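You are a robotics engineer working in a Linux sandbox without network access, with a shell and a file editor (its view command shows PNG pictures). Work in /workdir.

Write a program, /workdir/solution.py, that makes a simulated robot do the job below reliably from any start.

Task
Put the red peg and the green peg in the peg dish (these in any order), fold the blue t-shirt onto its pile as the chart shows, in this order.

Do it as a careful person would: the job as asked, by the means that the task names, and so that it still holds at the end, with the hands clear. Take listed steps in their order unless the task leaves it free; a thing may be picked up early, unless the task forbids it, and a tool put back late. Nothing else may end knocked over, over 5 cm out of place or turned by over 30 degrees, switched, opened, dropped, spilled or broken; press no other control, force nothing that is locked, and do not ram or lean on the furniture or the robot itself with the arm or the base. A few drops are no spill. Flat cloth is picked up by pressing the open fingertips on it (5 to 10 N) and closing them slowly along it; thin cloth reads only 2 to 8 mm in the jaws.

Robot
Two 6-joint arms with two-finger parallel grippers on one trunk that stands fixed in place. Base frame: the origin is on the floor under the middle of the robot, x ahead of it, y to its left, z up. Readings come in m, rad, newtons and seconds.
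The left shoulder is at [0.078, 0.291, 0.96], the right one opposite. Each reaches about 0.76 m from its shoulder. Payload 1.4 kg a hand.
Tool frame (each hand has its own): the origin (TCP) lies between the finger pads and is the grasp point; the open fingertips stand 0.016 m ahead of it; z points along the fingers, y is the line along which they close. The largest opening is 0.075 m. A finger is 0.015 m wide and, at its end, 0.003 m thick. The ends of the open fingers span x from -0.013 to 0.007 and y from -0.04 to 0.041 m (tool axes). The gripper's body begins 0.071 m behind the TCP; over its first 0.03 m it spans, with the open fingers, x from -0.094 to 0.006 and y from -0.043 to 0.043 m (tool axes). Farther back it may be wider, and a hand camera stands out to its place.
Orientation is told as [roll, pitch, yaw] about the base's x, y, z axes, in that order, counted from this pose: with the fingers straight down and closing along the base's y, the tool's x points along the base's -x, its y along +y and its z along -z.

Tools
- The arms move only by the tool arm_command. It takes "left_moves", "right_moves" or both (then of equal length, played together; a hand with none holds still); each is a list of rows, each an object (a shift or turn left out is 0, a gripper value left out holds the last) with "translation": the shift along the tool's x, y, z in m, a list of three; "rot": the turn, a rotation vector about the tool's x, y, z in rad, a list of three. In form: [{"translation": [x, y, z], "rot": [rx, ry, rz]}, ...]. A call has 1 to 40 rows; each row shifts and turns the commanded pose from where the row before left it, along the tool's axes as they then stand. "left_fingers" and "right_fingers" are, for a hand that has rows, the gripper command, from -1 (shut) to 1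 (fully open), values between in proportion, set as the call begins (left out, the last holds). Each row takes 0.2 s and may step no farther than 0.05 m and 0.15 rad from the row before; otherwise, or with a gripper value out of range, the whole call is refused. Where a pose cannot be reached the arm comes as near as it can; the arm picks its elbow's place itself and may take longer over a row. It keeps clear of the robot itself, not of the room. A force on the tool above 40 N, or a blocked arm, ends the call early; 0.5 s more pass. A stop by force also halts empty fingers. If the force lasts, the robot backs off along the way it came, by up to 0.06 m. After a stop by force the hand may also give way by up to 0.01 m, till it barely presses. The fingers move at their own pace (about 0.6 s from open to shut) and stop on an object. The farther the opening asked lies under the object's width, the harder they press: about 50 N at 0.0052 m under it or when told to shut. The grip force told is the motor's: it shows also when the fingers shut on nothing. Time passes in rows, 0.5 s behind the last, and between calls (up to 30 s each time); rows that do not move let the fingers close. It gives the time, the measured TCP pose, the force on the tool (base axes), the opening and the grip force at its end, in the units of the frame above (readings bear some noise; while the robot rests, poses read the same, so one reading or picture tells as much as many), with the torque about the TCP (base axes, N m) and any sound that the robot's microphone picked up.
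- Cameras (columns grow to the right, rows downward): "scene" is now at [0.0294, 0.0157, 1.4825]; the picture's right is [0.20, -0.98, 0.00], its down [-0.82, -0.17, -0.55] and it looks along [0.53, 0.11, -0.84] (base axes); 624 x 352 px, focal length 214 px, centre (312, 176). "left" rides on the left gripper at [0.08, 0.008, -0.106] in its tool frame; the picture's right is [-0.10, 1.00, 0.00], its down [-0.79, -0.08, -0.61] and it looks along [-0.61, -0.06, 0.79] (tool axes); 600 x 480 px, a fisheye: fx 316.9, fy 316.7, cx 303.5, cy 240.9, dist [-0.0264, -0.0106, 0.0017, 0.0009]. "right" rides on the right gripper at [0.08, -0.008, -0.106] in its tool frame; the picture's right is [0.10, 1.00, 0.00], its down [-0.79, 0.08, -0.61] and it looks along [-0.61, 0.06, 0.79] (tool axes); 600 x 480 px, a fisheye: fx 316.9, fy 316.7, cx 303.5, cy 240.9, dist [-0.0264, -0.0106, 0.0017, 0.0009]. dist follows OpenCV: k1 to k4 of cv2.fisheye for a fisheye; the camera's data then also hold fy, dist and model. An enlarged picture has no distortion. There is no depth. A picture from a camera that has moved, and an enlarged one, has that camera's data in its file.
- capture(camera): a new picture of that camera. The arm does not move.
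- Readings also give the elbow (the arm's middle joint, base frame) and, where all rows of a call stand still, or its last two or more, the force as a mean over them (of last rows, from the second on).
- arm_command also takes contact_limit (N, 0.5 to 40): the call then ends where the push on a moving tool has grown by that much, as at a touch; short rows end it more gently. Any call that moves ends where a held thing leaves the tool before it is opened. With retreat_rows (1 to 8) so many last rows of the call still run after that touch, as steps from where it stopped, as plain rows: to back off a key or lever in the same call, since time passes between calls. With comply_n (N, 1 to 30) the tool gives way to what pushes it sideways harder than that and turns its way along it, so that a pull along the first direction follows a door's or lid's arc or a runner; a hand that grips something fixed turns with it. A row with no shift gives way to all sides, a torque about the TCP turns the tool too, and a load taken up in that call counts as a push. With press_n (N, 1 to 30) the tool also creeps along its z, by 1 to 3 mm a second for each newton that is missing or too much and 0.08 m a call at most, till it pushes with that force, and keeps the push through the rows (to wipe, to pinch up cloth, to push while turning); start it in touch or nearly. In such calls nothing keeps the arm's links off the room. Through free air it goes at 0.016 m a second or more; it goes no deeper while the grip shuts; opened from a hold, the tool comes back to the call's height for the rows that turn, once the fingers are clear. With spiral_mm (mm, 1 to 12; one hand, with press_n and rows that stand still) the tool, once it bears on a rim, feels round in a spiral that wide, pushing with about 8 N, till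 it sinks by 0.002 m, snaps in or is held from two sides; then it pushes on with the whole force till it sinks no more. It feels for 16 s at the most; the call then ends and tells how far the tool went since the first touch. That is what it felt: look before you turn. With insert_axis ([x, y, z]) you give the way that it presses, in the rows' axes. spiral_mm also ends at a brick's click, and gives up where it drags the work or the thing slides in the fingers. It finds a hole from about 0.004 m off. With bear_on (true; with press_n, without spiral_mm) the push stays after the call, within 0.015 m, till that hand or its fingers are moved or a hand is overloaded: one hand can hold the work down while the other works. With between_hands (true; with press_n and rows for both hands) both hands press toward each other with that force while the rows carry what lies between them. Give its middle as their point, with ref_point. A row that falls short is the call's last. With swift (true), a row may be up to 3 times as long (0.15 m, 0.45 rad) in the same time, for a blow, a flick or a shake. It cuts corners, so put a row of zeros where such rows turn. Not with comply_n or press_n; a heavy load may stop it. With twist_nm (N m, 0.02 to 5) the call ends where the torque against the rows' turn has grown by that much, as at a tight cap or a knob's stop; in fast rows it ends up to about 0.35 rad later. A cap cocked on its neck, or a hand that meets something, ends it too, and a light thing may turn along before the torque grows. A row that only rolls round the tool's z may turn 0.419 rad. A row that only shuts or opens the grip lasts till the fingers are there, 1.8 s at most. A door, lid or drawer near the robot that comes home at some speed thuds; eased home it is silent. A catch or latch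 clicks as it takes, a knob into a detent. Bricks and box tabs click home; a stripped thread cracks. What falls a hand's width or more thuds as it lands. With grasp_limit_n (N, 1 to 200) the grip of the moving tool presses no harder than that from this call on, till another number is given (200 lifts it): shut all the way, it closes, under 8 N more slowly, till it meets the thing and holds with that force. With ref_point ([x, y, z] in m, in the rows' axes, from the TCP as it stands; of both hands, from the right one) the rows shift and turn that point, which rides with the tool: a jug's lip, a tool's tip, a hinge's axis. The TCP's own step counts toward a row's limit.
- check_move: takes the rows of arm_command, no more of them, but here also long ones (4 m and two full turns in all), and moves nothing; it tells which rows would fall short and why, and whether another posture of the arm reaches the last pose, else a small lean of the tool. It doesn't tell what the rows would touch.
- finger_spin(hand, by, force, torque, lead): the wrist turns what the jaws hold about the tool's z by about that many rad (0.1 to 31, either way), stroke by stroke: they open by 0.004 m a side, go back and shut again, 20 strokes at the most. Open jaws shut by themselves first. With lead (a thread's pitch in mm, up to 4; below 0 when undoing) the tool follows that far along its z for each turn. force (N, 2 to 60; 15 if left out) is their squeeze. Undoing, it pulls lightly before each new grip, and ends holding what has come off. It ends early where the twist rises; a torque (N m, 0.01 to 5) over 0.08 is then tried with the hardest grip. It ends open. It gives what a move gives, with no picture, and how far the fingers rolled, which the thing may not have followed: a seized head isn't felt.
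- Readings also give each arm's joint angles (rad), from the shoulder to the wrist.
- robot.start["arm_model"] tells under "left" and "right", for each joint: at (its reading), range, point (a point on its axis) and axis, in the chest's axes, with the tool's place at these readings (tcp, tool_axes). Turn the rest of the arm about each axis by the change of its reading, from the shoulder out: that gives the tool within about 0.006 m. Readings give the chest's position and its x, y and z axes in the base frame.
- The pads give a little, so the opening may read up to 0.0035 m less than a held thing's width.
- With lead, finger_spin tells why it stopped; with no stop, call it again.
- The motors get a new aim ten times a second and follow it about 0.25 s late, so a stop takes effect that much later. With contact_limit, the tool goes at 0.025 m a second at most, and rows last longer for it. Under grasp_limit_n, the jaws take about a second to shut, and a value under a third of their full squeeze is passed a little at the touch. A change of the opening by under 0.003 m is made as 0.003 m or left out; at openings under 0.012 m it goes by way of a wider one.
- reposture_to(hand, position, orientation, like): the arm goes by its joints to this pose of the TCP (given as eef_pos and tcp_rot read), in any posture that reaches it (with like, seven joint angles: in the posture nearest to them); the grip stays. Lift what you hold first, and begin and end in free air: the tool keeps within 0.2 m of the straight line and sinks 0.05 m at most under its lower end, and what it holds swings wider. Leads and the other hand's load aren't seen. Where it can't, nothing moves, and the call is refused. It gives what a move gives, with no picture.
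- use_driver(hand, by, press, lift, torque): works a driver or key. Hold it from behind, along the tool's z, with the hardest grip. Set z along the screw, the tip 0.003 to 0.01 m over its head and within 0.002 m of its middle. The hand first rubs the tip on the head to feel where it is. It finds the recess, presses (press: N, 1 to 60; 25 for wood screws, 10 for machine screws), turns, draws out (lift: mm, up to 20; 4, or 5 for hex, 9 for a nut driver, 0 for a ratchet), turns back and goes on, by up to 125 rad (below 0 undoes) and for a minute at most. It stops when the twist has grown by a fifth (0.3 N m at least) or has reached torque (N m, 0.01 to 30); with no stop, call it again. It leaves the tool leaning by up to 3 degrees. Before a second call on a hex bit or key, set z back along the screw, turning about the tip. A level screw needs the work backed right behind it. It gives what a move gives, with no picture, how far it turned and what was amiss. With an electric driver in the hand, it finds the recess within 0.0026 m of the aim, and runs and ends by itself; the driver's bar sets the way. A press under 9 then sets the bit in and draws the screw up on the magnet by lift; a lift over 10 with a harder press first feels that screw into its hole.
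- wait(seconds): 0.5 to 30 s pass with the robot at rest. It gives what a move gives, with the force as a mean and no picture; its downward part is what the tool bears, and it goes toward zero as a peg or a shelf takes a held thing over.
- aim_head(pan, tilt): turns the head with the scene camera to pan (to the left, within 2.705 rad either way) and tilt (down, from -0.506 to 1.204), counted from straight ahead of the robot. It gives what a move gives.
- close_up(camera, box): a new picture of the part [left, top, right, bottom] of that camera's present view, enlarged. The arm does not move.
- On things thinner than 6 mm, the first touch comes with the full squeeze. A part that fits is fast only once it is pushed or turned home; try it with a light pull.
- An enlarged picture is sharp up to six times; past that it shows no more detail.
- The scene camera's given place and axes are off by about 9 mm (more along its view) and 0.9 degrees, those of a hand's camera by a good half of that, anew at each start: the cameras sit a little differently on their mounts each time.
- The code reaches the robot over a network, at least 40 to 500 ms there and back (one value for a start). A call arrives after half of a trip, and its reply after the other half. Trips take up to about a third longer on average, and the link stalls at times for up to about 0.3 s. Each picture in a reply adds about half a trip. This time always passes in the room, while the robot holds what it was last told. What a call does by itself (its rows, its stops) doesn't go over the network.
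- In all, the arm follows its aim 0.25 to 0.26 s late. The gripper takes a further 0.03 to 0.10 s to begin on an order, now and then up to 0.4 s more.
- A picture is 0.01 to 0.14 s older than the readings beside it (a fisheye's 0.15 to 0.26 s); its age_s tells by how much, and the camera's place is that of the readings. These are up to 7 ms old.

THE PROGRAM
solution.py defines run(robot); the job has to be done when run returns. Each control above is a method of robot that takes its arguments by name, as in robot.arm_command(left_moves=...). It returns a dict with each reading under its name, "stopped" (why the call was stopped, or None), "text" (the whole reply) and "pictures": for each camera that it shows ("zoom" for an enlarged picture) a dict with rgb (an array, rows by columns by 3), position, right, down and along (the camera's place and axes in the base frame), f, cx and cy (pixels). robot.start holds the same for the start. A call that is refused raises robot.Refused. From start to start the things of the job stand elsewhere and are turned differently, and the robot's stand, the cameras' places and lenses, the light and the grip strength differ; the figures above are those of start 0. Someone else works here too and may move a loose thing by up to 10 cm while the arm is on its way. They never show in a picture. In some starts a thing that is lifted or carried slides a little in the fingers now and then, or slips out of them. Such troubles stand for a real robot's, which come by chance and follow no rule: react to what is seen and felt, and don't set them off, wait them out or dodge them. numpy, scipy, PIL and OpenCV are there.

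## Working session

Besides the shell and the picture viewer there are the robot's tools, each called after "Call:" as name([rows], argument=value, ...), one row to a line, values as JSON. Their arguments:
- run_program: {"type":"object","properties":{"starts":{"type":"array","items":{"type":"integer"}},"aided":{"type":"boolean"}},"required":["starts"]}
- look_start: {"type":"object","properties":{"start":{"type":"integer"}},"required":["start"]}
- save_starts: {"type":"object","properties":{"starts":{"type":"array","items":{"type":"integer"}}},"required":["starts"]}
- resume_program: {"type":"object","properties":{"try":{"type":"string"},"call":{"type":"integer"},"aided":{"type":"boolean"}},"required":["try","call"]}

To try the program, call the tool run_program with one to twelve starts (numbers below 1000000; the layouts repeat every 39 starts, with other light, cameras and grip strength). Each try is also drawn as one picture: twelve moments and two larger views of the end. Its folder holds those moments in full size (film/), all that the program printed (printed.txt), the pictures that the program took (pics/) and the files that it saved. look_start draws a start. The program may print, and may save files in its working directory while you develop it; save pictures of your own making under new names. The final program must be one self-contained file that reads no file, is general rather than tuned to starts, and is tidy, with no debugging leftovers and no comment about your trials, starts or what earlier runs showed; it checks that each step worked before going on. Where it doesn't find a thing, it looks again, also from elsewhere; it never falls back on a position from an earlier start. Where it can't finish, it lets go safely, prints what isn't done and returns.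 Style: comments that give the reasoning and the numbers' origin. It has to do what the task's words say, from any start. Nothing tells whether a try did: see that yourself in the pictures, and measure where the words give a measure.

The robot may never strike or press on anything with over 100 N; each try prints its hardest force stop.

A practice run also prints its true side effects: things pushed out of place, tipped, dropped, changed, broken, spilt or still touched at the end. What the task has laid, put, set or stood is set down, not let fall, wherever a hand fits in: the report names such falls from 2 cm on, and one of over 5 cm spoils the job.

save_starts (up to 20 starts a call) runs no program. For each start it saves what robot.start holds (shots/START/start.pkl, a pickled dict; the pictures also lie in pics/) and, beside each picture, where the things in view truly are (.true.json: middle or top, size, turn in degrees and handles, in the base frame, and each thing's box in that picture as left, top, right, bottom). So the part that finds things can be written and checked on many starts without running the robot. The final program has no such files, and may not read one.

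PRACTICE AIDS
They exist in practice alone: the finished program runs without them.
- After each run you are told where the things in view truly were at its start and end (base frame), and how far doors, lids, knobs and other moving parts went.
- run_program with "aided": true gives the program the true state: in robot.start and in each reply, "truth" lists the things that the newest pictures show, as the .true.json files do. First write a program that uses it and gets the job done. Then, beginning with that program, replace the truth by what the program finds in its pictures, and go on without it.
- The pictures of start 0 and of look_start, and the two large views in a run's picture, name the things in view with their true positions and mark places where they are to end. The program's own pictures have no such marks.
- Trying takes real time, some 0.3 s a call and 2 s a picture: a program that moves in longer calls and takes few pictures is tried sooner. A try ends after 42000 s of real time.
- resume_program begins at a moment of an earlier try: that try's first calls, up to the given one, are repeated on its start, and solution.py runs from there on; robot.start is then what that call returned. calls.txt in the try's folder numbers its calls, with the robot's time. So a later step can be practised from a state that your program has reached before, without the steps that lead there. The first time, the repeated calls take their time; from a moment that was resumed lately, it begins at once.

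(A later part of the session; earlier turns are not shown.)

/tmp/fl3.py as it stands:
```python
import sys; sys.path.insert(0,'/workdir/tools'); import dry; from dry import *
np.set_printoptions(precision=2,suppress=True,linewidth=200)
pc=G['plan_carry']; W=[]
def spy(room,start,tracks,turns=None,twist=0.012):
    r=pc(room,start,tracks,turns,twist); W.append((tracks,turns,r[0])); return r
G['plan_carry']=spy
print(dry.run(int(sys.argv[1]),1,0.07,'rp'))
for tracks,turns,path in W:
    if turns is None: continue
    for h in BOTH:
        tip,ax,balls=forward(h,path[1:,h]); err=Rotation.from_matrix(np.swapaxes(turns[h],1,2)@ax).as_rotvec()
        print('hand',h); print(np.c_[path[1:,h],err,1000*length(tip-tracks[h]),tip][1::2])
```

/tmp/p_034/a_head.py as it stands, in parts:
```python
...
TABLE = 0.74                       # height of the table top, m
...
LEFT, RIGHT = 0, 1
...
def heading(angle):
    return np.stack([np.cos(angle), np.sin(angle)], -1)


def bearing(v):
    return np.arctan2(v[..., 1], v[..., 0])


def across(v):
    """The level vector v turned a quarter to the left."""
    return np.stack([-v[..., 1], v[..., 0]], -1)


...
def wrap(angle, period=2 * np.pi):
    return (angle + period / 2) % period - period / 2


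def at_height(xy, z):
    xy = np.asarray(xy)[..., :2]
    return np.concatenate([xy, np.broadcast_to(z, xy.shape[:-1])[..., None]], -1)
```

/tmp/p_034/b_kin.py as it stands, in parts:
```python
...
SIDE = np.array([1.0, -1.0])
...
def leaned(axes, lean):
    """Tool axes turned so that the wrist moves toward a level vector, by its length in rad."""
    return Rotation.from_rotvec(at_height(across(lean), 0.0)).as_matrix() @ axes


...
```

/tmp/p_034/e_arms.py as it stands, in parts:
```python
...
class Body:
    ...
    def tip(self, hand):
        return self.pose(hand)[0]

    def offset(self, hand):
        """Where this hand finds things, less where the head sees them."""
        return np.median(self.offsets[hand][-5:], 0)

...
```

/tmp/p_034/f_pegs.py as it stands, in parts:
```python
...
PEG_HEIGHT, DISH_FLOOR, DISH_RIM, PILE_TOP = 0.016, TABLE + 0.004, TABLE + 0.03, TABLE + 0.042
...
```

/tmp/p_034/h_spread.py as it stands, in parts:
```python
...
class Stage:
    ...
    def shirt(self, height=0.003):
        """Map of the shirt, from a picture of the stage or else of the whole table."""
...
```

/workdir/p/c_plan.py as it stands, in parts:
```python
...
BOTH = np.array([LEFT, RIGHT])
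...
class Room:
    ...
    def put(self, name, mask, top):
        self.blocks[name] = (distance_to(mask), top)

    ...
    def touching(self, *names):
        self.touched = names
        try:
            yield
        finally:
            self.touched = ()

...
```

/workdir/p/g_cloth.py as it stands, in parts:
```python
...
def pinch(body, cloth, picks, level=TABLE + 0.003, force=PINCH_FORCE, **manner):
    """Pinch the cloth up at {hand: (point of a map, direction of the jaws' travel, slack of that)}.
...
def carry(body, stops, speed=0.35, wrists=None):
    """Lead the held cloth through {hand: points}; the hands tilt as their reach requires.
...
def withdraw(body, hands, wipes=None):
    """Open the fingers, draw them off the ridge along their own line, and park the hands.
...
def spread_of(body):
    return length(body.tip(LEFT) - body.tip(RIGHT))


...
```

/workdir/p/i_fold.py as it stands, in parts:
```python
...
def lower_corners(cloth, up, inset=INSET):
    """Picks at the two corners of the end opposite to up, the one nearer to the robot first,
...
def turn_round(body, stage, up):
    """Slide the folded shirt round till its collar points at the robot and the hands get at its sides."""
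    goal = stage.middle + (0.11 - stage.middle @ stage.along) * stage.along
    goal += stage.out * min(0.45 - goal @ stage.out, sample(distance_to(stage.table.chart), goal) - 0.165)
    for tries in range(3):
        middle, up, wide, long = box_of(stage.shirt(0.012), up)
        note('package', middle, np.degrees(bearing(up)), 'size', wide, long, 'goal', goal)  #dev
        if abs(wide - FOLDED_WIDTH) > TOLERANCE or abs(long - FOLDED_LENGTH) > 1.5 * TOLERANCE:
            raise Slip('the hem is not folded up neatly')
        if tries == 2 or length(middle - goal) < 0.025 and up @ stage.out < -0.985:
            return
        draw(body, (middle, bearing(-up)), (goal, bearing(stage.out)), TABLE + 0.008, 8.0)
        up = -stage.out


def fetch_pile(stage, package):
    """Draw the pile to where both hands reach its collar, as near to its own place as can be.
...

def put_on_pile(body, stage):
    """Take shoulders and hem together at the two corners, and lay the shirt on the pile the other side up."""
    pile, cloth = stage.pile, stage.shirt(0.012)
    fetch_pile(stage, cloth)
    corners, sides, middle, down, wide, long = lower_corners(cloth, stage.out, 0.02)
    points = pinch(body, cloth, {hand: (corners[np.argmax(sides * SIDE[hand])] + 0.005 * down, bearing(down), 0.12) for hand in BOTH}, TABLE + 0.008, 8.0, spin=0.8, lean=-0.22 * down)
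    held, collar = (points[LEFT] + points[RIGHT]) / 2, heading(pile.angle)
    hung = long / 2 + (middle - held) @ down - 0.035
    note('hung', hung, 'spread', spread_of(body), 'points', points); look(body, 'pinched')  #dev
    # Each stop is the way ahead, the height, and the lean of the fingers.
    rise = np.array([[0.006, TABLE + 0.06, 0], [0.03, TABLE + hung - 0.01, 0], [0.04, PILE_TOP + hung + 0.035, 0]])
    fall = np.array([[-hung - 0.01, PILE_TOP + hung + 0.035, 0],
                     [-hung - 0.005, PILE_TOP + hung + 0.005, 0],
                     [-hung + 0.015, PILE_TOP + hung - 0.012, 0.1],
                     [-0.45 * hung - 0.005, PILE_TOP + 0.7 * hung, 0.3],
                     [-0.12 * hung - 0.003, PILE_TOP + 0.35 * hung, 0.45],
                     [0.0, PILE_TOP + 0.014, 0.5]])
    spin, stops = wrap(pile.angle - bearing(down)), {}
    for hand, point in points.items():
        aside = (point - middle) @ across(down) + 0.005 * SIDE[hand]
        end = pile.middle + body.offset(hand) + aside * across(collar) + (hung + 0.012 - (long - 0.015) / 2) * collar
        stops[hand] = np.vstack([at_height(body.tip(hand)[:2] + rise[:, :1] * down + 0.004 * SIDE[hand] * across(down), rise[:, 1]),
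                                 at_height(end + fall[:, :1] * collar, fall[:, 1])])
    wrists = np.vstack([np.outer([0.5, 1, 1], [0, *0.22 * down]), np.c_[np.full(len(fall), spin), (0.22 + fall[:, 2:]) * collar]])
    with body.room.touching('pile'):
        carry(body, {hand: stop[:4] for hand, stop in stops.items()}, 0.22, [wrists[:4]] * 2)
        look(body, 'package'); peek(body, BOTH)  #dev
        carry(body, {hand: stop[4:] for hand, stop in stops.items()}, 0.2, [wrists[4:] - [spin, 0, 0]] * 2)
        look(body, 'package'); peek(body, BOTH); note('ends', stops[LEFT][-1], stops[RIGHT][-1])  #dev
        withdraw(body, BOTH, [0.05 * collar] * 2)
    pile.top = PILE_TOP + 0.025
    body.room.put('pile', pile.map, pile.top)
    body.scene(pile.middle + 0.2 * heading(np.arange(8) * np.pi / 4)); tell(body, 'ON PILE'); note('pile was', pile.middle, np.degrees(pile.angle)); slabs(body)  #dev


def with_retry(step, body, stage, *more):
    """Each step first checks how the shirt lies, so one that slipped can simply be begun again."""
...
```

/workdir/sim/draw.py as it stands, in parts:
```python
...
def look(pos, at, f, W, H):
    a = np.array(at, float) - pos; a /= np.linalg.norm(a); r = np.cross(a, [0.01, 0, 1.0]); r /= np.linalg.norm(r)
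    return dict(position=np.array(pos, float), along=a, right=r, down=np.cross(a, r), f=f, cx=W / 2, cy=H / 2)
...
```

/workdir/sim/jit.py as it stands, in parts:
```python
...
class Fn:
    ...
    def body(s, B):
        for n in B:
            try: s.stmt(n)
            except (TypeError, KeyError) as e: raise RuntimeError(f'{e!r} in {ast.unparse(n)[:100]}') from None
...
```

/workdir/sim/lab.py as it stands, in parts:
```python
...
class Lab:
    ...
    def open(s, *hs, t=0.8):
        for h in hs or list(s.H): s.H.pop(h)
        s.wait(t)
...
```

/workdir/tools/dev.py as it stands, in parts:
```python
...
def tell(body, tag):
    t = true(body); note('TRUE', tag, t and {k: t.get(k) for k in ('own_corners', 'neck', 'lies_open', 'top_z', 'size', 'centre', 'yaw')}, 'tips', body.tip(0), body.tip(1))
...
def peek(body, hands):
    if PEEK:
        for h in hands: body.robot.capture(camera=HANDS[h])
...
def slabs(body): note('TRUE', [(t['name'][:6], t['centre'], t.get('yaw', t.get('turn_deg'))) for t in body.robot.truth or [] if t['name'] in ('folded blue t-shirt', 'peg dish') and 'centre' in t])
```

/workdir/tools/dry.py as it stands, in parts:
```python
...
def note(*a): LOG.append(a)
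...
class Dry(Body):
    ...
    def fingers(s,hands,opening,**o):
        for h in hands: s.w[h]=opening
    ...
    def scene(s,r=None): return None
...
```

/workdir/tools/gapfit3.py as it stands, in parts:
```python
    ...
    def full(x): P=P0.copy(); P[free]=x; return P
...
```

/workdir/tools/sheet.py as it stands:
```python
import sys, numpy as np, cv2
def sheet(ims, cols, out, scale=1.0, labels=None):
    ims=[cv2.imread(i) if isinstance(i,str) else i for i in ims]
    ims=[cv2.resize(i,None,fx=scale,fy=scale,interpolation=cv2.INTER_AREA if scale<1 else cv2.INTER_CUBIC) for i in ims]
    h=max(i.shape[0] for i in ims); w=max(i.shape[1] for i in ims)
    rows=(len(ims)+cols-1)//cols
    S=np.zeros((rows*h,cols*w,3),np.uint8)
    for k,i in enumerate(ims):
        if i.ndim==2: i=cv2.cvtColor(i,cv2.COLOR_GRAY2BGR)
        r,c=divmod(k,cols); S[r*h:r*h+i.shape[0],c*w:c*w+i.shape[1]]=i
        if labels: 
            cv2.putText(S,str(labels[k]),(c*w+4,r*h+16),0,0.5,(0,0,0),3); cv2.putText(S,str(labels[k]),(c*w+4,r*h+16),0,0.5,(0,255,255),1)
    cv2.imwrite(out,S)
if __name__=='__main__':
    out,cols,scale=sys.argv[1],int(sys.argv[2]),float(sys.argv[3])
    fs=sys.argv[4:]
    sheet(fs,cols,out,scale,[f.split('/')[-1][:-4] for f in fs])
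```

```bash
cd /workdir; R=$(ls -d runs/036*); sed -n '/# box/,$p' $R/log.txt | grep -v "capture\|fault 0.00\|TRUE seen" | cut -c1-330; P=$R/pics; python tools/sheet.py view/a.png 4 0.54 $(ls $P/*.png | tail -n 16)
```

```text
   # box [0.441 0.098] 0.573 size 0.2004 0.2221 fill 0.989 widths [0.183 0.205 0.205 0.201 0.189]
   # pair gap 0.023 cost 1.285
 24 t=325.6 cpu 1.6 real 8 arm_command left_moves=10 left_fingers=0.07 right_moves=10 right_fingers=0.07 swift=True
      l p=[0.355 0.169 0.838] F=[-1.3, 0.0, 0.7] w=0.0403
      r p=[0.349 0.023 0.837] F=[1.0, 0.0, 1.7] w=0.04
   # lag mm [ -6. -11.  12.] [-6. 12. 12.] mrad [-25.  38.  12. -39.  20. -34.] [-19.  24.  11.  -8.  17. -23.]
   # shift [-0.002 -0.024] misfit 0.0555
   # hover 0 [0.367 0.175] closing 0.573 tilt 0.3134
   # mount 1 [2.373 1.842 1.192]
   # shift [-0.004  0.   ] misfit 0.0177
   # hover 1 [0.36 0.02] closing -179.427 tilt 0.4321
 27 t=330.4 cpu 0.3 real 34 arm_command left_moves=9 right_moves=9
      l p=[0.351 0.152 0.763] F=[0.9, 1.3, 9.2] w=0.0401
      r p=[0.343 0.015 0.766] F=[-1.8, -0.3, 8.5] w=0.04
   # lag mm [ 24. -23.  23.] [23. 40. 37.] mrad [-32.  62.  19.  38.  -8. -22.] [-21.  68.  26.  73.   6.  -9.]
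 30 t=333.8 cpu 0.0 real 45 arm_command left_moves=3 left_fingers=-1.0 right_moves=3 right_fingers=-1.0
      l p=[0.349 0.153 0.761] F=[0.9, 0.3, 9.1] w=0.0038
      r p=[0.345 0.014 0.766] F=[-0.7, -0.4, 10.5] w=0.0047
   # lag mm [ 22. -21.  22.] [25. 40. 37.] mrad [-32.  61.  16.  34.  -8. -20.] [-20.  68.  26.  77.  -1.  -6.]
   # reads 0.0038 0.0047
   # hung 0.1644 spread 0.1273 points {np.int64(0): array([0.353, 0.172]), np.int64(1): array([0.351, 0.021])}
 33 t=None cpu 0.0 real 15 close_up camera=scene box=[176, 142, 396, 266]
   # TRUE pinched {'own_corners': [[0.348, 0.165, 0.742], [0.349, 0.026, 0.762], [0.394, 0.129, 0.747], [0.428, 0.038, 0.756]], 'neck': [0.33, 0.087, 0.747], 'lies_open': 0.26, 'top_z': 0.783, 'size': None, 'centre': [0.427, 0.082, 0.752], 'yaw': None} tips [0.351 0.148 0.746] [0.347 0.021 0.752]
 34 t=339.5 cpu 0.2 real 73 arm_command left_moves=14 right_moves=14
      l p=[ 0.278 -0.119  1.006] F=[-4.0, 5.2, -3.1] w=0.0034
      r p=[ 0.296 -0.267  0.996] F=[0.8, 1.4, 0.3] w=0.0043
   # lag mm [-6. -4. 12.] [-0. 10. -1.] mrad [-10.  14.  20. -13.  13.  -3.] [-11.   7. -13.  13.  39.   2.]
 35 t=None cpu 0.0 real 10 close_up camera=scene box=[272, 141, 492, 265]
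   # TRUE package {'own_corners': [[0.274, -0.112, 0.981], [0.295, -0.248, 0.996], [0.244, -0.249, 0.897], [0.309, -0.23, 0.891]], 'neck': [0.264, -0.273, 0.933], 'lies_open': 0.15, 'top_z': 1.017, 'size': None, 'centre': [0.287, -0.215, 0.892], 'yaw': None} tips [ 0.279 -0.126  0.992] [ 0.295 -0.261  0.982]
 38 t=344.8 cpu 0.3 real 69 arm_command left_moves=10 right_moves=10
      l p=[ 0.452 -0.103  0.818] F=[2.7, -2.2, -0.4] w=0.0034
      r p=[ 0.474 -0.247  0.814] F=[-7.1, -0.4, 0.6] w=0.0043
   # lag mm [ -7. -11.  16.] [-3. 11.  8.] mrad [-22.  52. -47.  28.   4. -11.] [ -9.  40. -45.  18.  39.   8.]
 39 t=None cpu 0.0 real 11 close_up camera=scene box=[253, 107, 473, 231]
   # TRUE package {'own_corners': [[0.443, -0.099, 0.797], [0.475, -0.23, 0.815], [0.385, -0.238, 0.828], [0.387, -0.222, 0.811]], 'neck': [0.422, -0.259, 0.824], 'lies_open': 0.22, 'top_z': 0.856, 'size': None, 'centre': [0.381, -0.204, 0.807], 'yaw': None} tips [ 0.45  -0.113  0.805] [ 0.469 -0.241  0.8  ]
   # ends [ 0.459 -0.104  0.796] [ 0.472 -0.253  0.796]
 42 t=348.6 cpu 0.0 real 53 arm_command left_moves=3 left_fingers=-0.2 right_moves=3 right_fingers=-0.2
      l p=[ 0.454 -0.104  0.818] F=[-3.8, 2.6, -0.3] w=0.0304
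      r p=[ 0.474 -0.25   0.813] F=[-3.4, 0.7, -0.4] w=0.0304
   # lag mm [ -6. -13.  16.] [-3.  8.  7.] mrad [-23.  57. -59.  45.   3. -16.] [ -7.  35. -42.  15.  30.   8.]
 43 t=350.4 cpu 0.1 real 27 arm_command left_moves=4 right_moves=4
      l p=[ 0.49  -0.106  0.865] F=[-4.4, 2.2, -2.3] w=0.0304
      r p=[ 0.513 -0.242  0.858] F=[5.3, -0.4, -0.9] w=0.0304
   # lag mm [-10.  -9.  -7.] [-5.  3. -6.] mrad [-22.   4. -35.  29.   0. -18.] [ -5.   8. -44.  19.   7.   8.]
   # transit fault 0.0
 46 t=354.9 cpu 0.1 real 6 arm_command left_moves=11 right_moves=11 swift=True
      l p=[0.161 0.468 1.042] F=[0.4, -0.9, 0.9] w=0.0304
      r p=[ 0.16  -0.468  1.04 ] F=[1.8, -1.5, 1.0] w=0.0304
   # lag mm [ 1. -2.  2.] [-0.  2. -0.] mrad [  3.  -9.  14. -17.  15.  17.] [  6. -13.   8. -17.  15.  19.]
 47 t=None cpu 0.0 real 2 close_up camera=scene box=[306, 156, 423, 265]
   # TRUE ON PILE {'own_corners': [[0.451, -0.095, 0.793], [0.496, -0.224, 0.789], [0.384, -0.239, 0.828], [0.385, -0.222, 0.812]], 'neck': [0.422, -0.261, 0.826], 'lies_open': 0.26, 'top_z': 0.853, 'size': None, 'centre': [0.382, -0.204, 0.805], 'yaw': None} tips [0.163 0.47  1.026] [ 0.161 -0.47   1.024]
   # pile was [ 0.395 -0.179] 5.0783
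   # TRUE [('peg di', [0.43, 0.431, 0.755], -90.0)]
   # TRUTH {'name': 'blue t-shirt', 'centre': [0.382, -0.204, 0.805], 'corners': [[0.472, -0.082, 0.787], [0.297, -0.141, 0.799], [0.371, -0.305, 0.82], [0.495, -0.258, 0.786]], 'top_z': 0.853, 'own_corners': [[0.451, -0.095, 0.793], [0.496, -0.224, 0.789], [0.384, -0.239, 0.828], [0.385, -0.222, 0.812]], 'lies_open': 0.26, 'nec
 48 t=358.4 cpu 0.2 real 6 arm_command left_moves=9 left_fingers=1.0 right_moves=9 right_fingers=1.0 swift=True
      l p=[ 0.279 -0.007  0.897] F=[1.6, -0.5, 1.5] w=0.0751
      r p=[ 0.282 -0.356  0.881] F=[-0.3, -2.1, 0.0] w=0.0751
   # lag mm [-6. -9. 16.] [-4.  4.  1.] mrad [-27.  43.  24. -48.  -6. -20.] [ -0.  10.  -4. -27.  -3.  20.]
 51 t=362.4 cpu 0.1 real 6 arm_command left_moves=9 right_moves=9 swift=True
      l p=[0.156 0.466 1.04 ] F=[0.7, -1.6, -0.9] w=0.0751
      r p=[ 0.159 -0.47   1.035] F=[-0.8, 0.2, -2.5] w=0.0751
   # lag mm [-5. -5. -1.] [-2.  1. -7.] mrad [ 12.  14. -16. -12.   5.  10.] [ 14. -14. -20.   5.  16.  28.]
   # ALL DONE
```

View /workdir/view/a.png

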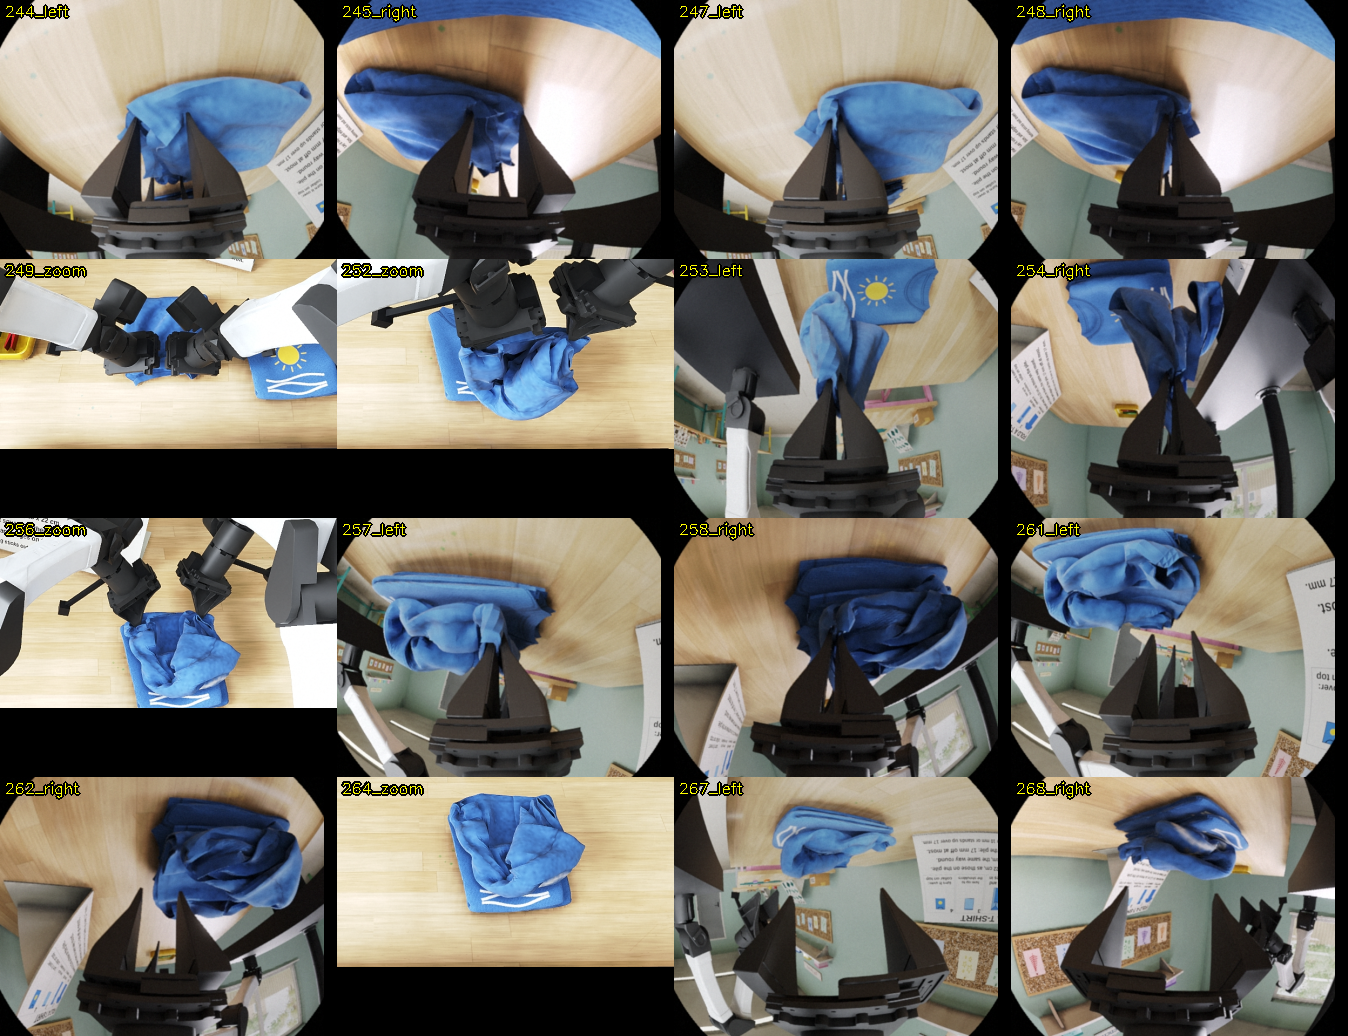

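```bash
cd /workdir; ls runs/030_start64 runs/030_start64/pics 2>/dev/null | head -20; ls view | head -50; python - <<'E'
import cv2,numpy as np,glob
T=[]
for s in (43,50,53,64):
    im=cv2.imread(f'runs/030_start{s}/film.png'); print(im.shape); T.append(im[600:1000])
cv2.imwrite('view/a.png',np.vstack(T))
E
sed -n '/def put_on_pile/,/def with_retry/p' /tmp/p_030/i_fold.py
```

```text
runs/030_start64:
calls.txt
film.png
log.txt
printed.txt
solution.py
a.png
b.png
real_cloth.png
s10.png
s13.png
s24.png
s30.png
s5.png
s8.png
s9.png
t0.png
t1.png
t2.png
(1000, 1280, 3)
(1000, 1280, 3)
(1000, 1280, 3)
(1000, 1280, 3)
def put_on_pile(body, stage, up):
    """Hang the folded shirt up by its fold and lay it on the pile from the collar on, which turns it over."""
    pile = stage.pile
    cloth = stage.shirt(0.012)
    corners, sides, middle, up, wide, long = lower_corners(cloth, up)
    if abs(wide - FOLDED_WIDTH) > TOLERANCE or abs(long - FOLDED_LENGTH) > 1.5 * TOLERANCE:
        raise Slip('the hem is not folded up neatly')
    fetch_pile(stage, cloth)
    collar, cloth = heading(pile.angle), cloth | pile.map
    # The corner on the left of the way up ends on the right of the way to the collar.
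    hands = [RIGHT if side > 0 else LEFT for side in sides]
    near_edge = pile.middle - (FOLDED_LENGTH / 2 - 0.016) * collar
    spots = {hand: near_edge + SIDE[hand] * (wide / 2 - INSET) * across(collar) for hand in BOTH}
    with body.room.touching('pile'):
        hover(body, cloth, {hand: (spots[hand], pile.angle, 0.7) for hand in BOTH}, PILE_TOP - 0.012, 0.05, 0.85)
    shifts = [offsets[-1] for offsets in body.offsets]
    points = pinch(body, cloth, {hand: (corner, bearing(up) - 0.15 * side, 0.8) for hand, corner, side in zip(hands, corners, sides)},
                   TABLE + 0.012, [(at_height(spots[hand], PILE_TOP), pile.angle + np.pi - bearing(up)) for hand in BOTH])
    note('fold reads', body.opening(LEFT), body.opening(RIGHT))  #dev
    hung = long - INSET + 0.008
    ends = {hand: near_edge + shifts[hand] + (0.004 * SIDE[hand] - (points[hand] - middle) @ across(up)) * across(collar)
            for hand in BOTH}
    carry(body, {hand: [at_height(points[hand] + body.offsets[hand][-1] + 0.03 * up, TABLE + 0.1),
                        at_height(points[hand] + body.offsets[hand][-1] + 0.14 * up, PILE_TOP + hung + 0.02),
                        at_height(ends[hand] + (hung + 0.015) * collar, PILE_TOP + hung + 0.03)] for hand in BOTH}, 0.2)
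    look(body, 'package hung'); peek(body, BOTH)  #dev
    lay_on_pile(body, pile, ends, hung)
    body.scene(pile.middle + 0.17 * heading(np.arange(8) * np.pi / 4)); tell(body, 'ON PILE'); note('pile was', pile.middle, np.degrees(pile.angle))  #dev


def with_retry(step, body, stage, *more):
```

View /workdir/view/a.png

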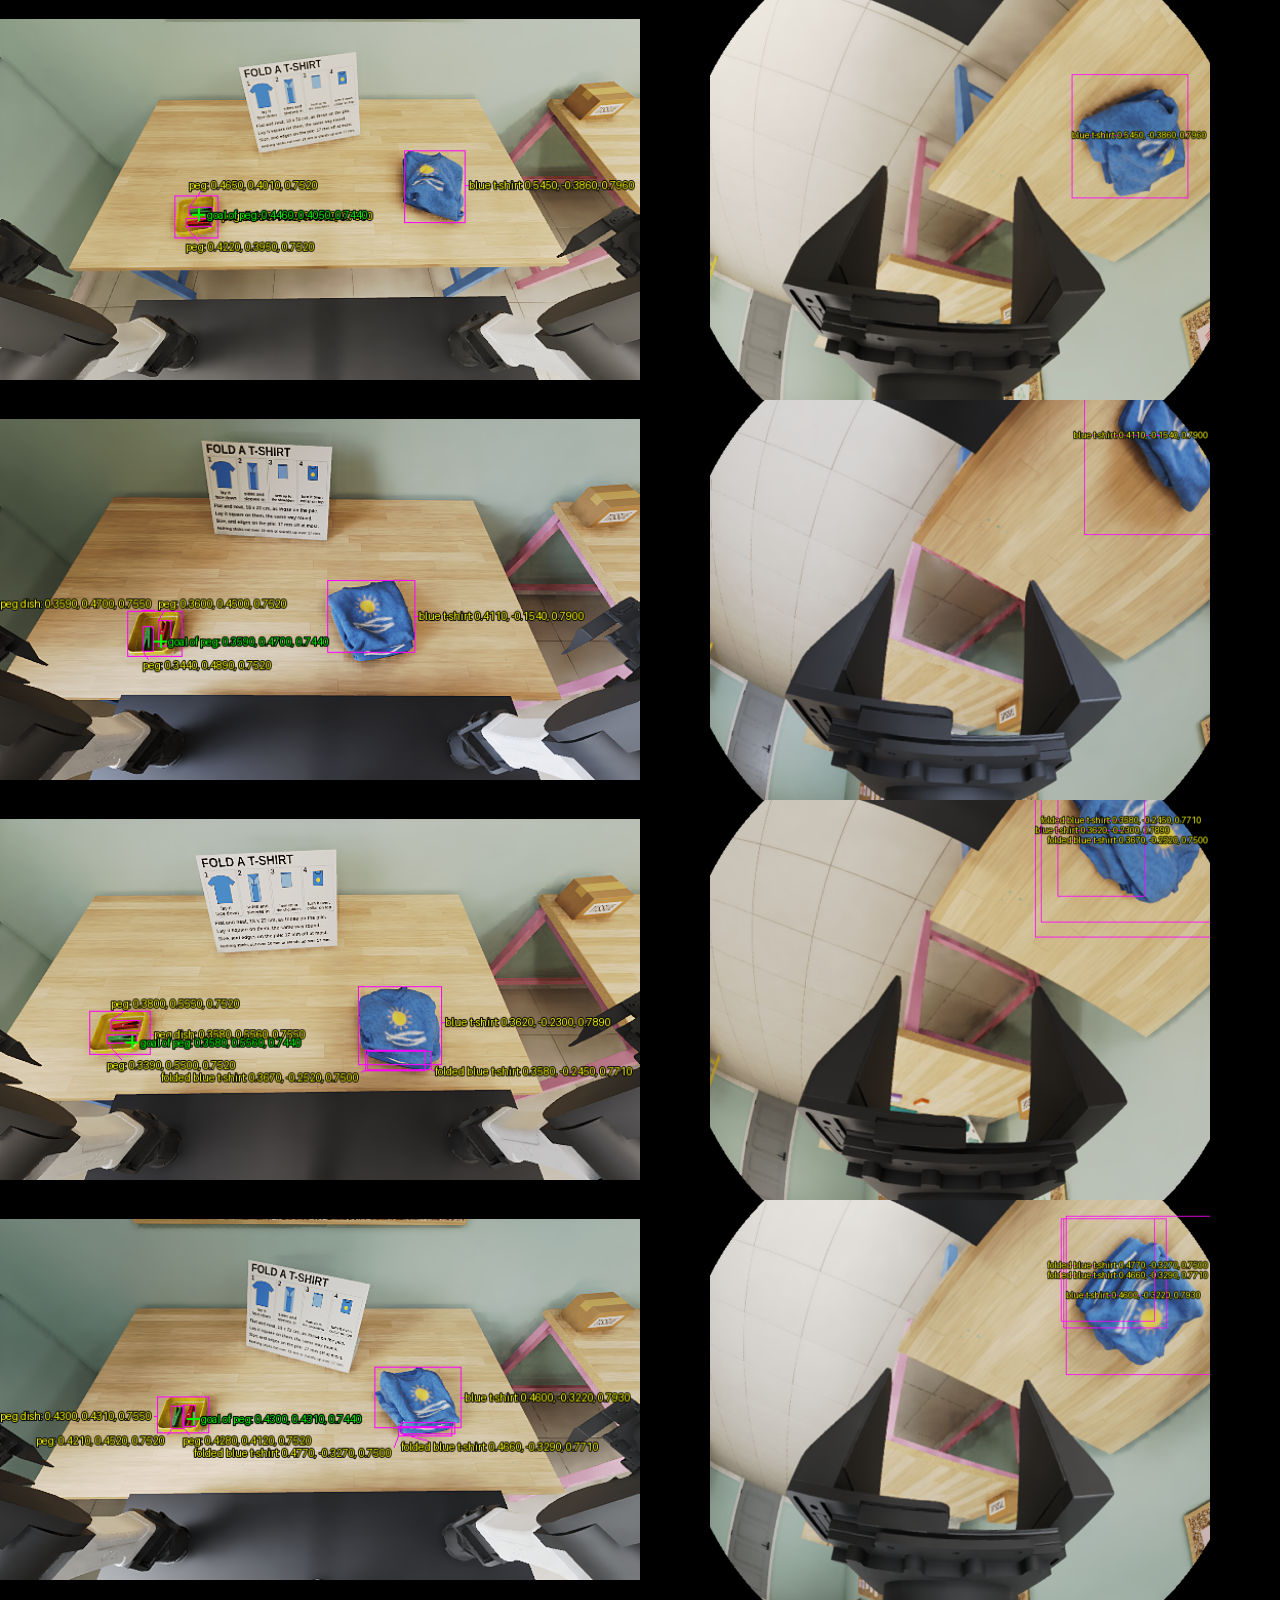

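```bash
cd /workdir; cp -r p /tmp/p_036; PYTHONPATH=/tmp python - <<'E'
s=open('p/i_fold.py').read()
a=s.index('def put_on_pile('); b=s.index('def with_retry(')
s=s[:a]+'''def put_on_pile(body, stage):
    """Hang the folded shirt up by its fold and lay it on the pile from the collar on, which turns it over."""
    pile, cloth = stage.pile, stage.shirt(0.012)
    fetch_pile(stage, cloth)
    corners, sides, middle, up, wide, long = lower_corners(cloth, -stage.out, 0.02)
    points = pinch(body, cloth, {hand: (corners[np.argmin(sides * SIDE[hand])], bearing(up), 0.12) for hand in BOTH}, TABLE + 0.012, 8.0, spin=0.8)
    collar, hung = heading(pile.angle), long - 0.02
    note('hung', hung, 'spread', spread_of(body), 'points', points); look(body, 'pinched')  #dev
    # Each stop is the way toward the robot, the height, and the lean of the fingers.
    rise = np.array([[0.008, TABLE + 0.06, 0.1], [0.04, TABLE + 0.16, 0.3], [0.07, PILE_TOP + hung + 0.025, 0.5]])
    fall = np.array([[-hung - 0.005, PILE_TOP + hung + 0.025, 0.6],
                     [-hung + 0.005, PILE_TOP + hung, 0.6],
                     [-hung + 0.035, PILE_TOP + hung - 0.02, 0.6],
                     [-0.4 * hung, PILE_TOP + 0.72 * hung, 0.6],
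                     [-0.1 * hung, PILE_TOP + 0.35 * hung, 0.7],
                     [0.0, PILE_TOP + 0.014, 0.8]])
    spin, stops = wrap(pile.angle - bearing(-up)), {}
    for hand, point in points.items():
        aside = (middle - point) @ across(up) + 0.005 * SIDE[hand]
        end = pile.middle + body.offset(hand) + aside * across(collar) - (long / 2 - 0.02) * collar
        stops[hand] = np.vstack([at_height(body.tip(hand)[:2] + rise[:, :1] * up - 0.004 * SIDE[hand] * across(up), rise[:, 1]),
                                 at_height(end - fall[:, :1] * collar, fall[:, 1])])
    wrists = np.vstack([np.c_[np.zeros(len(rise)), rise[:, 2:] * up], np.c_[np.full(len(fall), spin), -fall[:, 2:] * collar]])
    with body.room.touching('pile'):
        carry(body, {hand: stop[:4] for hand, stop in stops.items()}, 0.22, [wrists[:4]] * 2)
        body.pinched = [leaned(axes, wrists[3, 1:]) for axes in body.pinched]
        look(body, 'package'); peek(body, BOTH)  #dev
        carry(body, {hand: stop[4:] for hand, stop in stops.items()}, 0.2, [wrists[4:] - wrists[3]] * 2)
        look(body, 'package'); peek(body, BOTH); note('ends', stops[LEFT][-1], stops[RIGHT][-1])  #dev
        withdraw(body, BOTH)
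    pile.top = PILE_TOP + 0.025
    body.room.put('pile', pile.map, pile.top)
    body.scene(pile.middle + 0.2 * heading(np.arange(8) * np.pi / 4)); tell(body, 'ON PILE'); note('pile was', pile.middle, np.degrees(pile.angle)); slabs(body)  #dev


'''+s[b:]
s=s.replace("min(0.45 - goal @ stage.out","min(0.39 - goal @ stage.out")
open('p/i_fold.py','w').write(s)
E
python tools/dry.py rp "(0.07,)" 25 7| cut -c1-330; python /tmp/fl3.py 25 | tail -40; ./build.sh
```

```text
25 x 0.38 y -0.01 a -0.0 hem 0 skew 0.07: . . . . gap  min 302 [] | [[0.39, 0.11], 0.1] | . . . . . . gap 24 min 24 [(0, np.float64(0.3)), (180, np.float64(0.38))] | [[0.4, -0.16, 7.0, 0.01]]
25 x 0.38 y -0.01 a -0.0 hem 1 skew -0.07: . . . . gap  min 328 [] | [[0.39, 0.11], 0.03] | . . . . . . gap 24 min 24 [(0, np.float64(0.3)), (180, np.float64(0.38))] | [[0.4, -0.16, 7.0, 0.01]]
7 x 0.44 y 0.00 a -0.0 hem 0 skew 0.07: . . . . gap  min 301 [] | [[0.39, 0.11], 0.1] | . . . . . . gap 25 min 25 [(-1, np.float64(0.3)), (179, np.float64(0.37))] | [[0.45, -0.12, 11.19, 0.02]]
7 x 0.44 y 0.00 a -0.0 hem 1 skew -0.07: . . . . gap  min 383 [] | [[0.39, 0.11], 0.05] | . . . . . . gap 25 min 25 [(-1, np.float64(0.3)), (179, np.float64(0.37))] | [[0.45, -0.12, 11.19, 0.02]]
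hand 0
[[ 0.22  0.68  1.68  0.64  1.26 -1.37 -0.01 -0.04  0.03  0.95  0.47  0.19  0.77]
 [ 0.22  0.57  1.77  0.61  1.26 -1.36 -0.03 -0.04  0.03  0.9   0.47  0.19  0.8 ]
 [ 0.24  0.36  1.87  0.62  1.28 -1.35 -0.01 -0.04  0.03  0.84  0.45  0.19  0.85]
 [ 0.26  0.17  1.95  0.65  1.31 -1.34 -0.   -0.04  0.03  0.84  0.44  0.19  0.9 ]
 [ 0.29 -0.    1.95  0.73  1.35 -1.31  0.   -0.04  0.01  0.84  0.42  0.19  0.95]
 [ 0.36 -0.09  1.85  0.86  1.48 -1.22  0.03  0.04 -0.03  0.97  0.41  0.19  1.  ]
 [ 0.63  0.21  1.58  0.72  1.61 -0.99  0.01 -0.06  0.    0.96  0.46  0.06  1.  ]
 [ 0.8   0.54  1.24  0.56  1.72 -0.89 -0.07 -0.21  0.04  1.85  0.5  -0.06  1.  ]]
hand 1
[[ 0.62  1.    1.1   0.75  1.23 -0.87 -0.02 -0.07  0.05  1.    0.48  0.03  0.78]
 [ 0.64  0.89  1.22  0.69  1.28 -0.87 -0.01 -0.07  0.03  0.84  0.47  0.03  0.8 ]
 [ 0.68  0.71  1.34  0.68  1.35 -0.85 -0.02 -0.06  0.04  0.87  0.46  0.03  0.85]
 [ 0.73  0.55  1.43  0.67  1.42 -0.84 -0.02 -0.06  0.04  0.9   0.44  0.03  0.9 ]
 [ 0.78  0.4   1.49  0.67  1.5  -0.85 -0.01 -0.08  0.02  0.95  0.42  0.03  0.95]
 [ 0.82  0.25  1.54  0.67  1.54 -0.91 -0.01 -0.14 -0.03  0.98  0.41  0.03  1.01]
 [ 0.46  0.14  1.65  0.71  1.36 -1.22 -0.02 -0.06  0.01  0.91  0.47 -0.1   1.01]
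 [ 0.12  0.17  1.64  0.72  1.25 -1.57  0.01  0.05  0.02  0.33  0.52 -0.23  1.  ]]
hand 0
[[ 0.82  0.64  1.06  0.74  1.78 -0.81 -0.02 -0.1   0.    0.93  0.5  -0.07  0.99]
 [ 0.83  0.67  1.04  0.77  1.8  -0.78 -0.   -0.06 -0.02  0.82  0.49 -0.07  0.98]
 [ 0.86  0.65  1.1   0.75  1.82 -0.75  0.01 -0.05 -0.02  0.78  0.48 -0.07  0.97]
 [ 0.89  0.61  1.2   0.69  1.85 -0.72  0.   -0.05 -0.02  0.74  0.46 -0.07  0.96]
 [ 0.96  0.55  1.36  0.63  1.89 -0.65  0.01 -0.03 -0.02  0.77  0.42 -0.08  0.94]
 [ 1.05  0.49  1.52  0.55  1.94 -0.57  0.01 -0.03 -0.02  0.75  0.38 -0.08  0.92]
 [ 1.13  0.5   1.67  0.41  2.03 -0.52  0.02 -0.02 -0.03  0.76  0.35 -0.08  0.89]
 [ 1.21  0.54  1.79  0.28  2.1  -0.45  0.03 -0.02 -0.04  1.08  0.32 -0.09  0.85]
 [ 1.23  0.59  1.82  0.21  2.11 -0.42  0.08 -0.01 -0.06  2.35  0.31 -0.09  0.82]
 [ 1.23  0.64  1.81  0.2   2.04 -0.37  0.2   0.   -0.11  3.43  0.3  -0.09  0.8 ]]
hand 1
[[ 0.06  0.17  1.7   0.7   1.12 -1.65  0.01 -0.04 -0.01  0.6   0.52 -0.23  0.99]
 [ 0.06  0.15  1.77  0.64  1.1  -1.67  0.01 -0.06 -0.02  0.76  0.51 -0.23  0.98]
 [ 0.05  0.1   1.87  0.59  1.09 -1.68  0.01 -0.06 -0.03  0.77  0.5  -0.23  0.97]
 [ 0.05  0.04  1.98  0.53  1.1  -1.68  0.02 -0.06 -0.04  0.87  0.48 -0.23  0.96]
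 [ 0.04 -0.09  2.17  0.49  1.08 -1.7   0.01 -0.06 -0.03  0.8   0.44 -0.24  0.94]
 [ 0.02 -0.24  2.37  0.43  1.07 -1.71  0.02 -0.06 -0.03  0.74  0.4  -0.24  0.92]
 [-0.   -0.32  2.61  0.25  1.06 -1.73  0.01 -0.07 -0.03  0.8   0.37 -0.25  0.89]
 [-0.03 -0.37  2.84  0.05  1.04 -1.75 -0.   -0.07 -0.02  0.69  0.34 -0.25  0.85]
 [-0.03 -0.27  2.95 -0.18  1.04 -1.75 -0.03 -0.06 -0.01  0.92  0.33 -0.25  0.82]
 [-0.03 -0.12  2.98 -0.31  1.05 -1.73 -0.13 -0.06  0.05  2.25  0.32 -0.25  0.8 ]]
```

Call:
resume_program(try="032_start64", call=176, aided=true)

```text
start 64: the program ran to its end; ended at 363 s after 51 calls; force stops 0; side effects: gw tee pile was pushed out of place; picture: runs/037_start64/film.png
truly, at the start (base frame, m): peg middle [0.303, 0.389, 0.748], turned -30.0 degrees; peg dish top [0.43, 0.43, 0.744], turned -90.0 degrees; peg middle [0.252, -0.04, 0.748], turned 113.0 degrees; blue t-shirt middle [0.444, 0.131, 0.766], its own corners (two of the hem, then the upper outer ends) [[0.461, 0.121, 0.741], [0.437, 0.184, 0.741], [0.422, 0.223, 0.745], [0.497, 0.047, 0.741]], the middle of its top edge [0.464, 0.244, 0.741], 24% lying open; peg dish middle [0.43, 0.43, 0.755], turned -90.0 degrees; folded blue t-shirt middle [0.479, -0.333, 0.771], turned -83.0 degrees
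truly, at the end (base frame, m): peg middle [0.428, 0.412, 0.752], turned 0.0 degrees; peg dish top [0.43, 0.431, 0.744], turned -90.0 degrees; peg middle [0.421, 0.452, 0.752], turned -179.0 degrees; blue t-shirt middle [0.362, -0.182, 0.799], its own corners (two of the hem, then the upper outer ends) [[0.406, -0.094, 0.783], [0.368, -0.242, 0.783], [0.398, -0.138, 0.789], [0.438, -0.173, 0.783]], the middle of its top edge [0.501, -0.181, 0.78], 28% lying open; peg dish middle [0.43, 0.431, 0.755], turned -90.0 degrees
```

```bash
cd /workdir; R=$(ls -d runs/037*); sed -n '/# box/,$p' $R/log.txt | grep -v "capture\|fault 0.00\|TRUE seen" | cut -c1-330; P=$R/pics; python tools/sheet.py view/a.png 4 0.54 $(ls $P/*.png | tail -n 20)
```

```text
   # box [0.385 0.097] -178.8541 size 0.2006 0.221 fill 0.9892 widths [0.191 0.202 0.205 0.205 0.189]
   # pair gap 0.0237 cost 1.2351
 24 t=326.5 cpu 1.9 real 13 arm_command left_moves=10 left_fingers=0.07 right_moves=10 right_fingers=0.07 swift=True
      l p=[0.462 0.17  0.844] F=[-4.7, 0.4, -0.5] w=0.0403
      r p=[0.472 0.029 0.842] F=[-6.2, -4.6, -0.9] w=0.04
   # lag mm [-12.  -9.  10.] [-8. 13.  9.] mrad [-16.  46. -35.  -9.  27. -21.] [-22.  23. -14.  13.  19. -23.]
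   # mount 0 [2.029 1.191 3.197]
   # shift [-0.016 -0.026] misfit 0.0425
   # hover 0 [0.47  0.177] closing 1.1459 tilt 0.225
   # mount 1 [1.623 3.419 1.933]
   # shift [-0.018 -0.008] misfit 0.0315
   # hover 1 [0.481 0.021] closing -178.8541 tilt 0.375
 27 t=331.4 cpu 0.3 real 99 arm_command left_moves=10 right_moves=10
      l p=[0.445 0.149 0.766] F=[2.9, 0.4, 6.5] w=0.0401
      r p=[0.452 0.009 0.761] F=[0.1, 1.1, 6.3] w=0.04
   # lag mm [ 16. -19.  28.] [15. 30. 33.] mrad [-20.  72.   2.  22.  19. -17.] [-19.  62.  11.  47.  34. -11.]
 30 t=334.8 cpu 0.0 real 74 arm_command left_moves=3 left_fingers=-1.0 right_moves=3 right_fingers=-1.0
      l p=[0.444 0.15  0.766] F=[1.3, 0.4, 7.4] w=0.0072
      r p=[0.45  0.009 0.762] F=[0.2, 0.8, 8.9] w=0.0049
   # lag mm [ 15. -18.  27.] [13. 29. 33.] mrad [-20.  71.   1.  20.  19. -17.] [-19.  63.  10.  40.  39. -13.]
   # reads 0.0072 0.0049
   # hung 0.201 spread 0.1302 points {np.int64(0): array([0.459, 0.171]), np.int64(1): array([0.467, 0.023])}
 33 t=None cpu 0.0 real 21 close_up camera=scene box=[179, 117, 399, 241]
   # TRUE pinched {'own_corners': [[0.287, 0.169, 0.763], [0.303, 0.028, 0.756], [0.347, 0.131, 0.746], [0.389, 0.041, 0.756]], 'neck': [0.275, 0.088, 0.742], 'lies_open': 0.26, 'top_z': 0.787, 'size': None, 'centre': [0.386, 0.084, 0.751], 'yaw': None} tips [0.443 0.145 0.75 ] [0.449 0.015 0.747]
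 34 t=340.7 cpu 0.1 real 81 arm_command left_moves=15 right_moves=15
      l p=[ 0.473 -0.101  1.024] F=[-3.5, 5.8, -3.5] w=0.0067
      r p=[ 0.494 -0.25   1.015] F=[-2.2, 1.5, -1.5] w=0.0047
   # lag mm [-11.  -2.   7.] [-13.   8.  -6.] mrad [-13.  22.   0. -28.   9. -21.] [-13.  19. -28. -21.  17. -15.]
 35 t=None cpu 0.0 real 8 close_up camera=scene box=[257, 81, 477, 205]
   # TRUE package {'own_corners': [[0.457, -0.086, 0.851], [0.478, -0.224, 0.85], [0.496, -0.131, 0.871], [0.496, -0.175, 0.841]], 'neck': [0.503, -0.173, 0.792], 'lies_open': 0.1, 'top_z': 1.029, 'size': None, 'centre': [0.493, -0.168, 0.921], 'yaw': None} tips [ 0.482 -0.108  1.013] [ 0.501 -0.243  1.003]
 38 t=345.9 cpu 0.4 real 144 arm_command left_moves=10 right_moves=10
      l p=[ 0.278 -0.129  0.825] F=[-0.2, -2.2, 1.7] w=0.0067
      r p=[ 0.3   -0.273  0.814] F=[-0.7, 0.4, 2.4] w=0.0047
   # lag mm [ -8. -14.  21.] [-3.  7.  4.] mrad [-26.  34.  24. -23.  -7.  -5.] [ -6.  33.  -6. -24.  29. -11.]
 39 t=None cpu 0.0 real 22 close_up camera=scene box=[266, 150, 486, 274]
   # TRUE package {'own_corners': [[0.406, -0.094, 0.783], [0.368, -0.241, 0.783], [0.398, -0.138, 0.79], [0.438, -0.173, 0.785]], 'neck': [0.501, -0.183, 0.787], 'lies_open': 0.27, 'top_z': 0.834, 'size': None, 'centre': [0.362, -0.182, 0.799], 'yaw': None} tips [ 0.287 -0.133  0.812] [ 0.308 -0.266  0.803]
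   # ends [ 0.289 -0.123  0.796] [ 0.304 -0.271  0.796]
 42 t=349.4 cpu 0.0 real 45 arm_command left_moves=3 left_fingers=-0.2 right_moves=3 right_fingers=-0.2
      l p=[ 0.279 -0.128  0.824] F=[-1.1, 0.8, 1.0] w=0.0295
      r p=[ 0.301 -0.274  0.814] F=[-1.0, -1.0, 2.2] w=0.0295
   # lag mm [ -7. -13.  20.] [-3.  7.  3.] mrad [-25.  32.  24. -23.  -7.  -5.] [ -9.  32.  -7. -21.  22. -12.]
 43 t=350.9 cpu 0.0 real 26 arm_command left_moves=3 right_moves=3
      l p=[ 0.249 -0.124  0.883] F=[0.5, -4.0, -1.3] w=0.0295
      r p=[ 0.281 -0.292  0.862] F=[1.6, 1.1, -1.8] w=0.0295
   # lag mm [-7. -8.  3.] [-5.  4. -4.] mrad [-15.  -6.  22. -11.  10.  -6.] [ -8.   5. -13.  -6.   3.  -8.]
 46 t=355.4 cpu 0.1 real 6 arm_command left_moves=11 right_moves=11 swift=True
      l p=[0.16  0.471 1.04 ] F=[1.3, 1.0, 1.8] w=0.0295
      r p=[ 0.16  -0.469  1.038] F=[-0.9, 2.3, -3.6] w=0.0295
   # lag mm [0. 3. 0.] [-0.  3. -3.] mrad [  8. -13.  10.  -0.   5.  13.] [  1.   4. -15.   0.  13.  17.]
 47 t=None cpu 0.0 real 2 close_up camera=scene box=[305, 156, 423, 264]
   # TRUE ON PILE {'own_corners': [[0.406, -0.094, 0.783], [0.368, -0.242, 0.783], [0.398, -0.138, 0.789], [0.438, -0.173, 0.783]], 'neck': [0.501, -0.181, 0.78], 'lies_open': 0.28, 'top_z': 0.835, 'size': None, 'centre': [0.362, -0.182, 0.799], 'yaw': None} tips [0.161 0.474 1.024] [ 0.161 -0.471  1.022]
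   # pile was [ 0.395 -0.178] 5.7945
   # TRUE [('peg di', [0.43, 0.431, 0.755], -90.0)]
   # TRUTH {'name': 'blue t-shirt', 'centre': [0.362, -0.182, 0.799], 'corners': [[0.49, -0.107, 0.788], [0.273, -0.105, 0.809], [0.281, -0.279, 0.796], [0.485, -0.243, 0.795]], 'top_z': 0.835, 'own_corners': [[0.406, -0.094, 0.783], [0.368, -0.242, 0.783], [0.398, -0.138, 0.789], [0.438, -0.173, 0.783]], 'lies_open': 0.28, 'nec
 48 t=358.8 cpu 0.1 real 9 arm_command left_moves=9 left_fingers=1.0 right_moves=9 right_fingers=1.0 swift=True
      l p=[ 0.278 -0.005  0.896] F=[0.0, 0.5, 2.6] w=0.0751
      r p=[ 0.283 -0.355  0.882] F=[-0.2, 1.4, 1.3] w=0.0751
   # lag mm [-7. -8. 15.] [-3.  3.  2.] mrad [-27.  45.  16. -40.  -2. -21.] [ -2.   6.   3. -32.  -5.  14.]
 51 t=362.9 cpu 0.1 real 5 arm_command left_moves=9 right_moves=9 swift=True
      l p=[0.156 0.466 1.039] F=[-1.2, -2.6, -2.4] w=0.0751
      r p=[ 0.159 -0.471  1.036] F=[-0.2, 1.9, -3.7] w=0.0751
   # lag mm [-6. -5. -2.] [-1. -0. -6.] mrad [ 16.  17. -19.  -9.   8.  15.] [ 17. -16. -13.   3.  20.  30.]
   # ALL DONE
```

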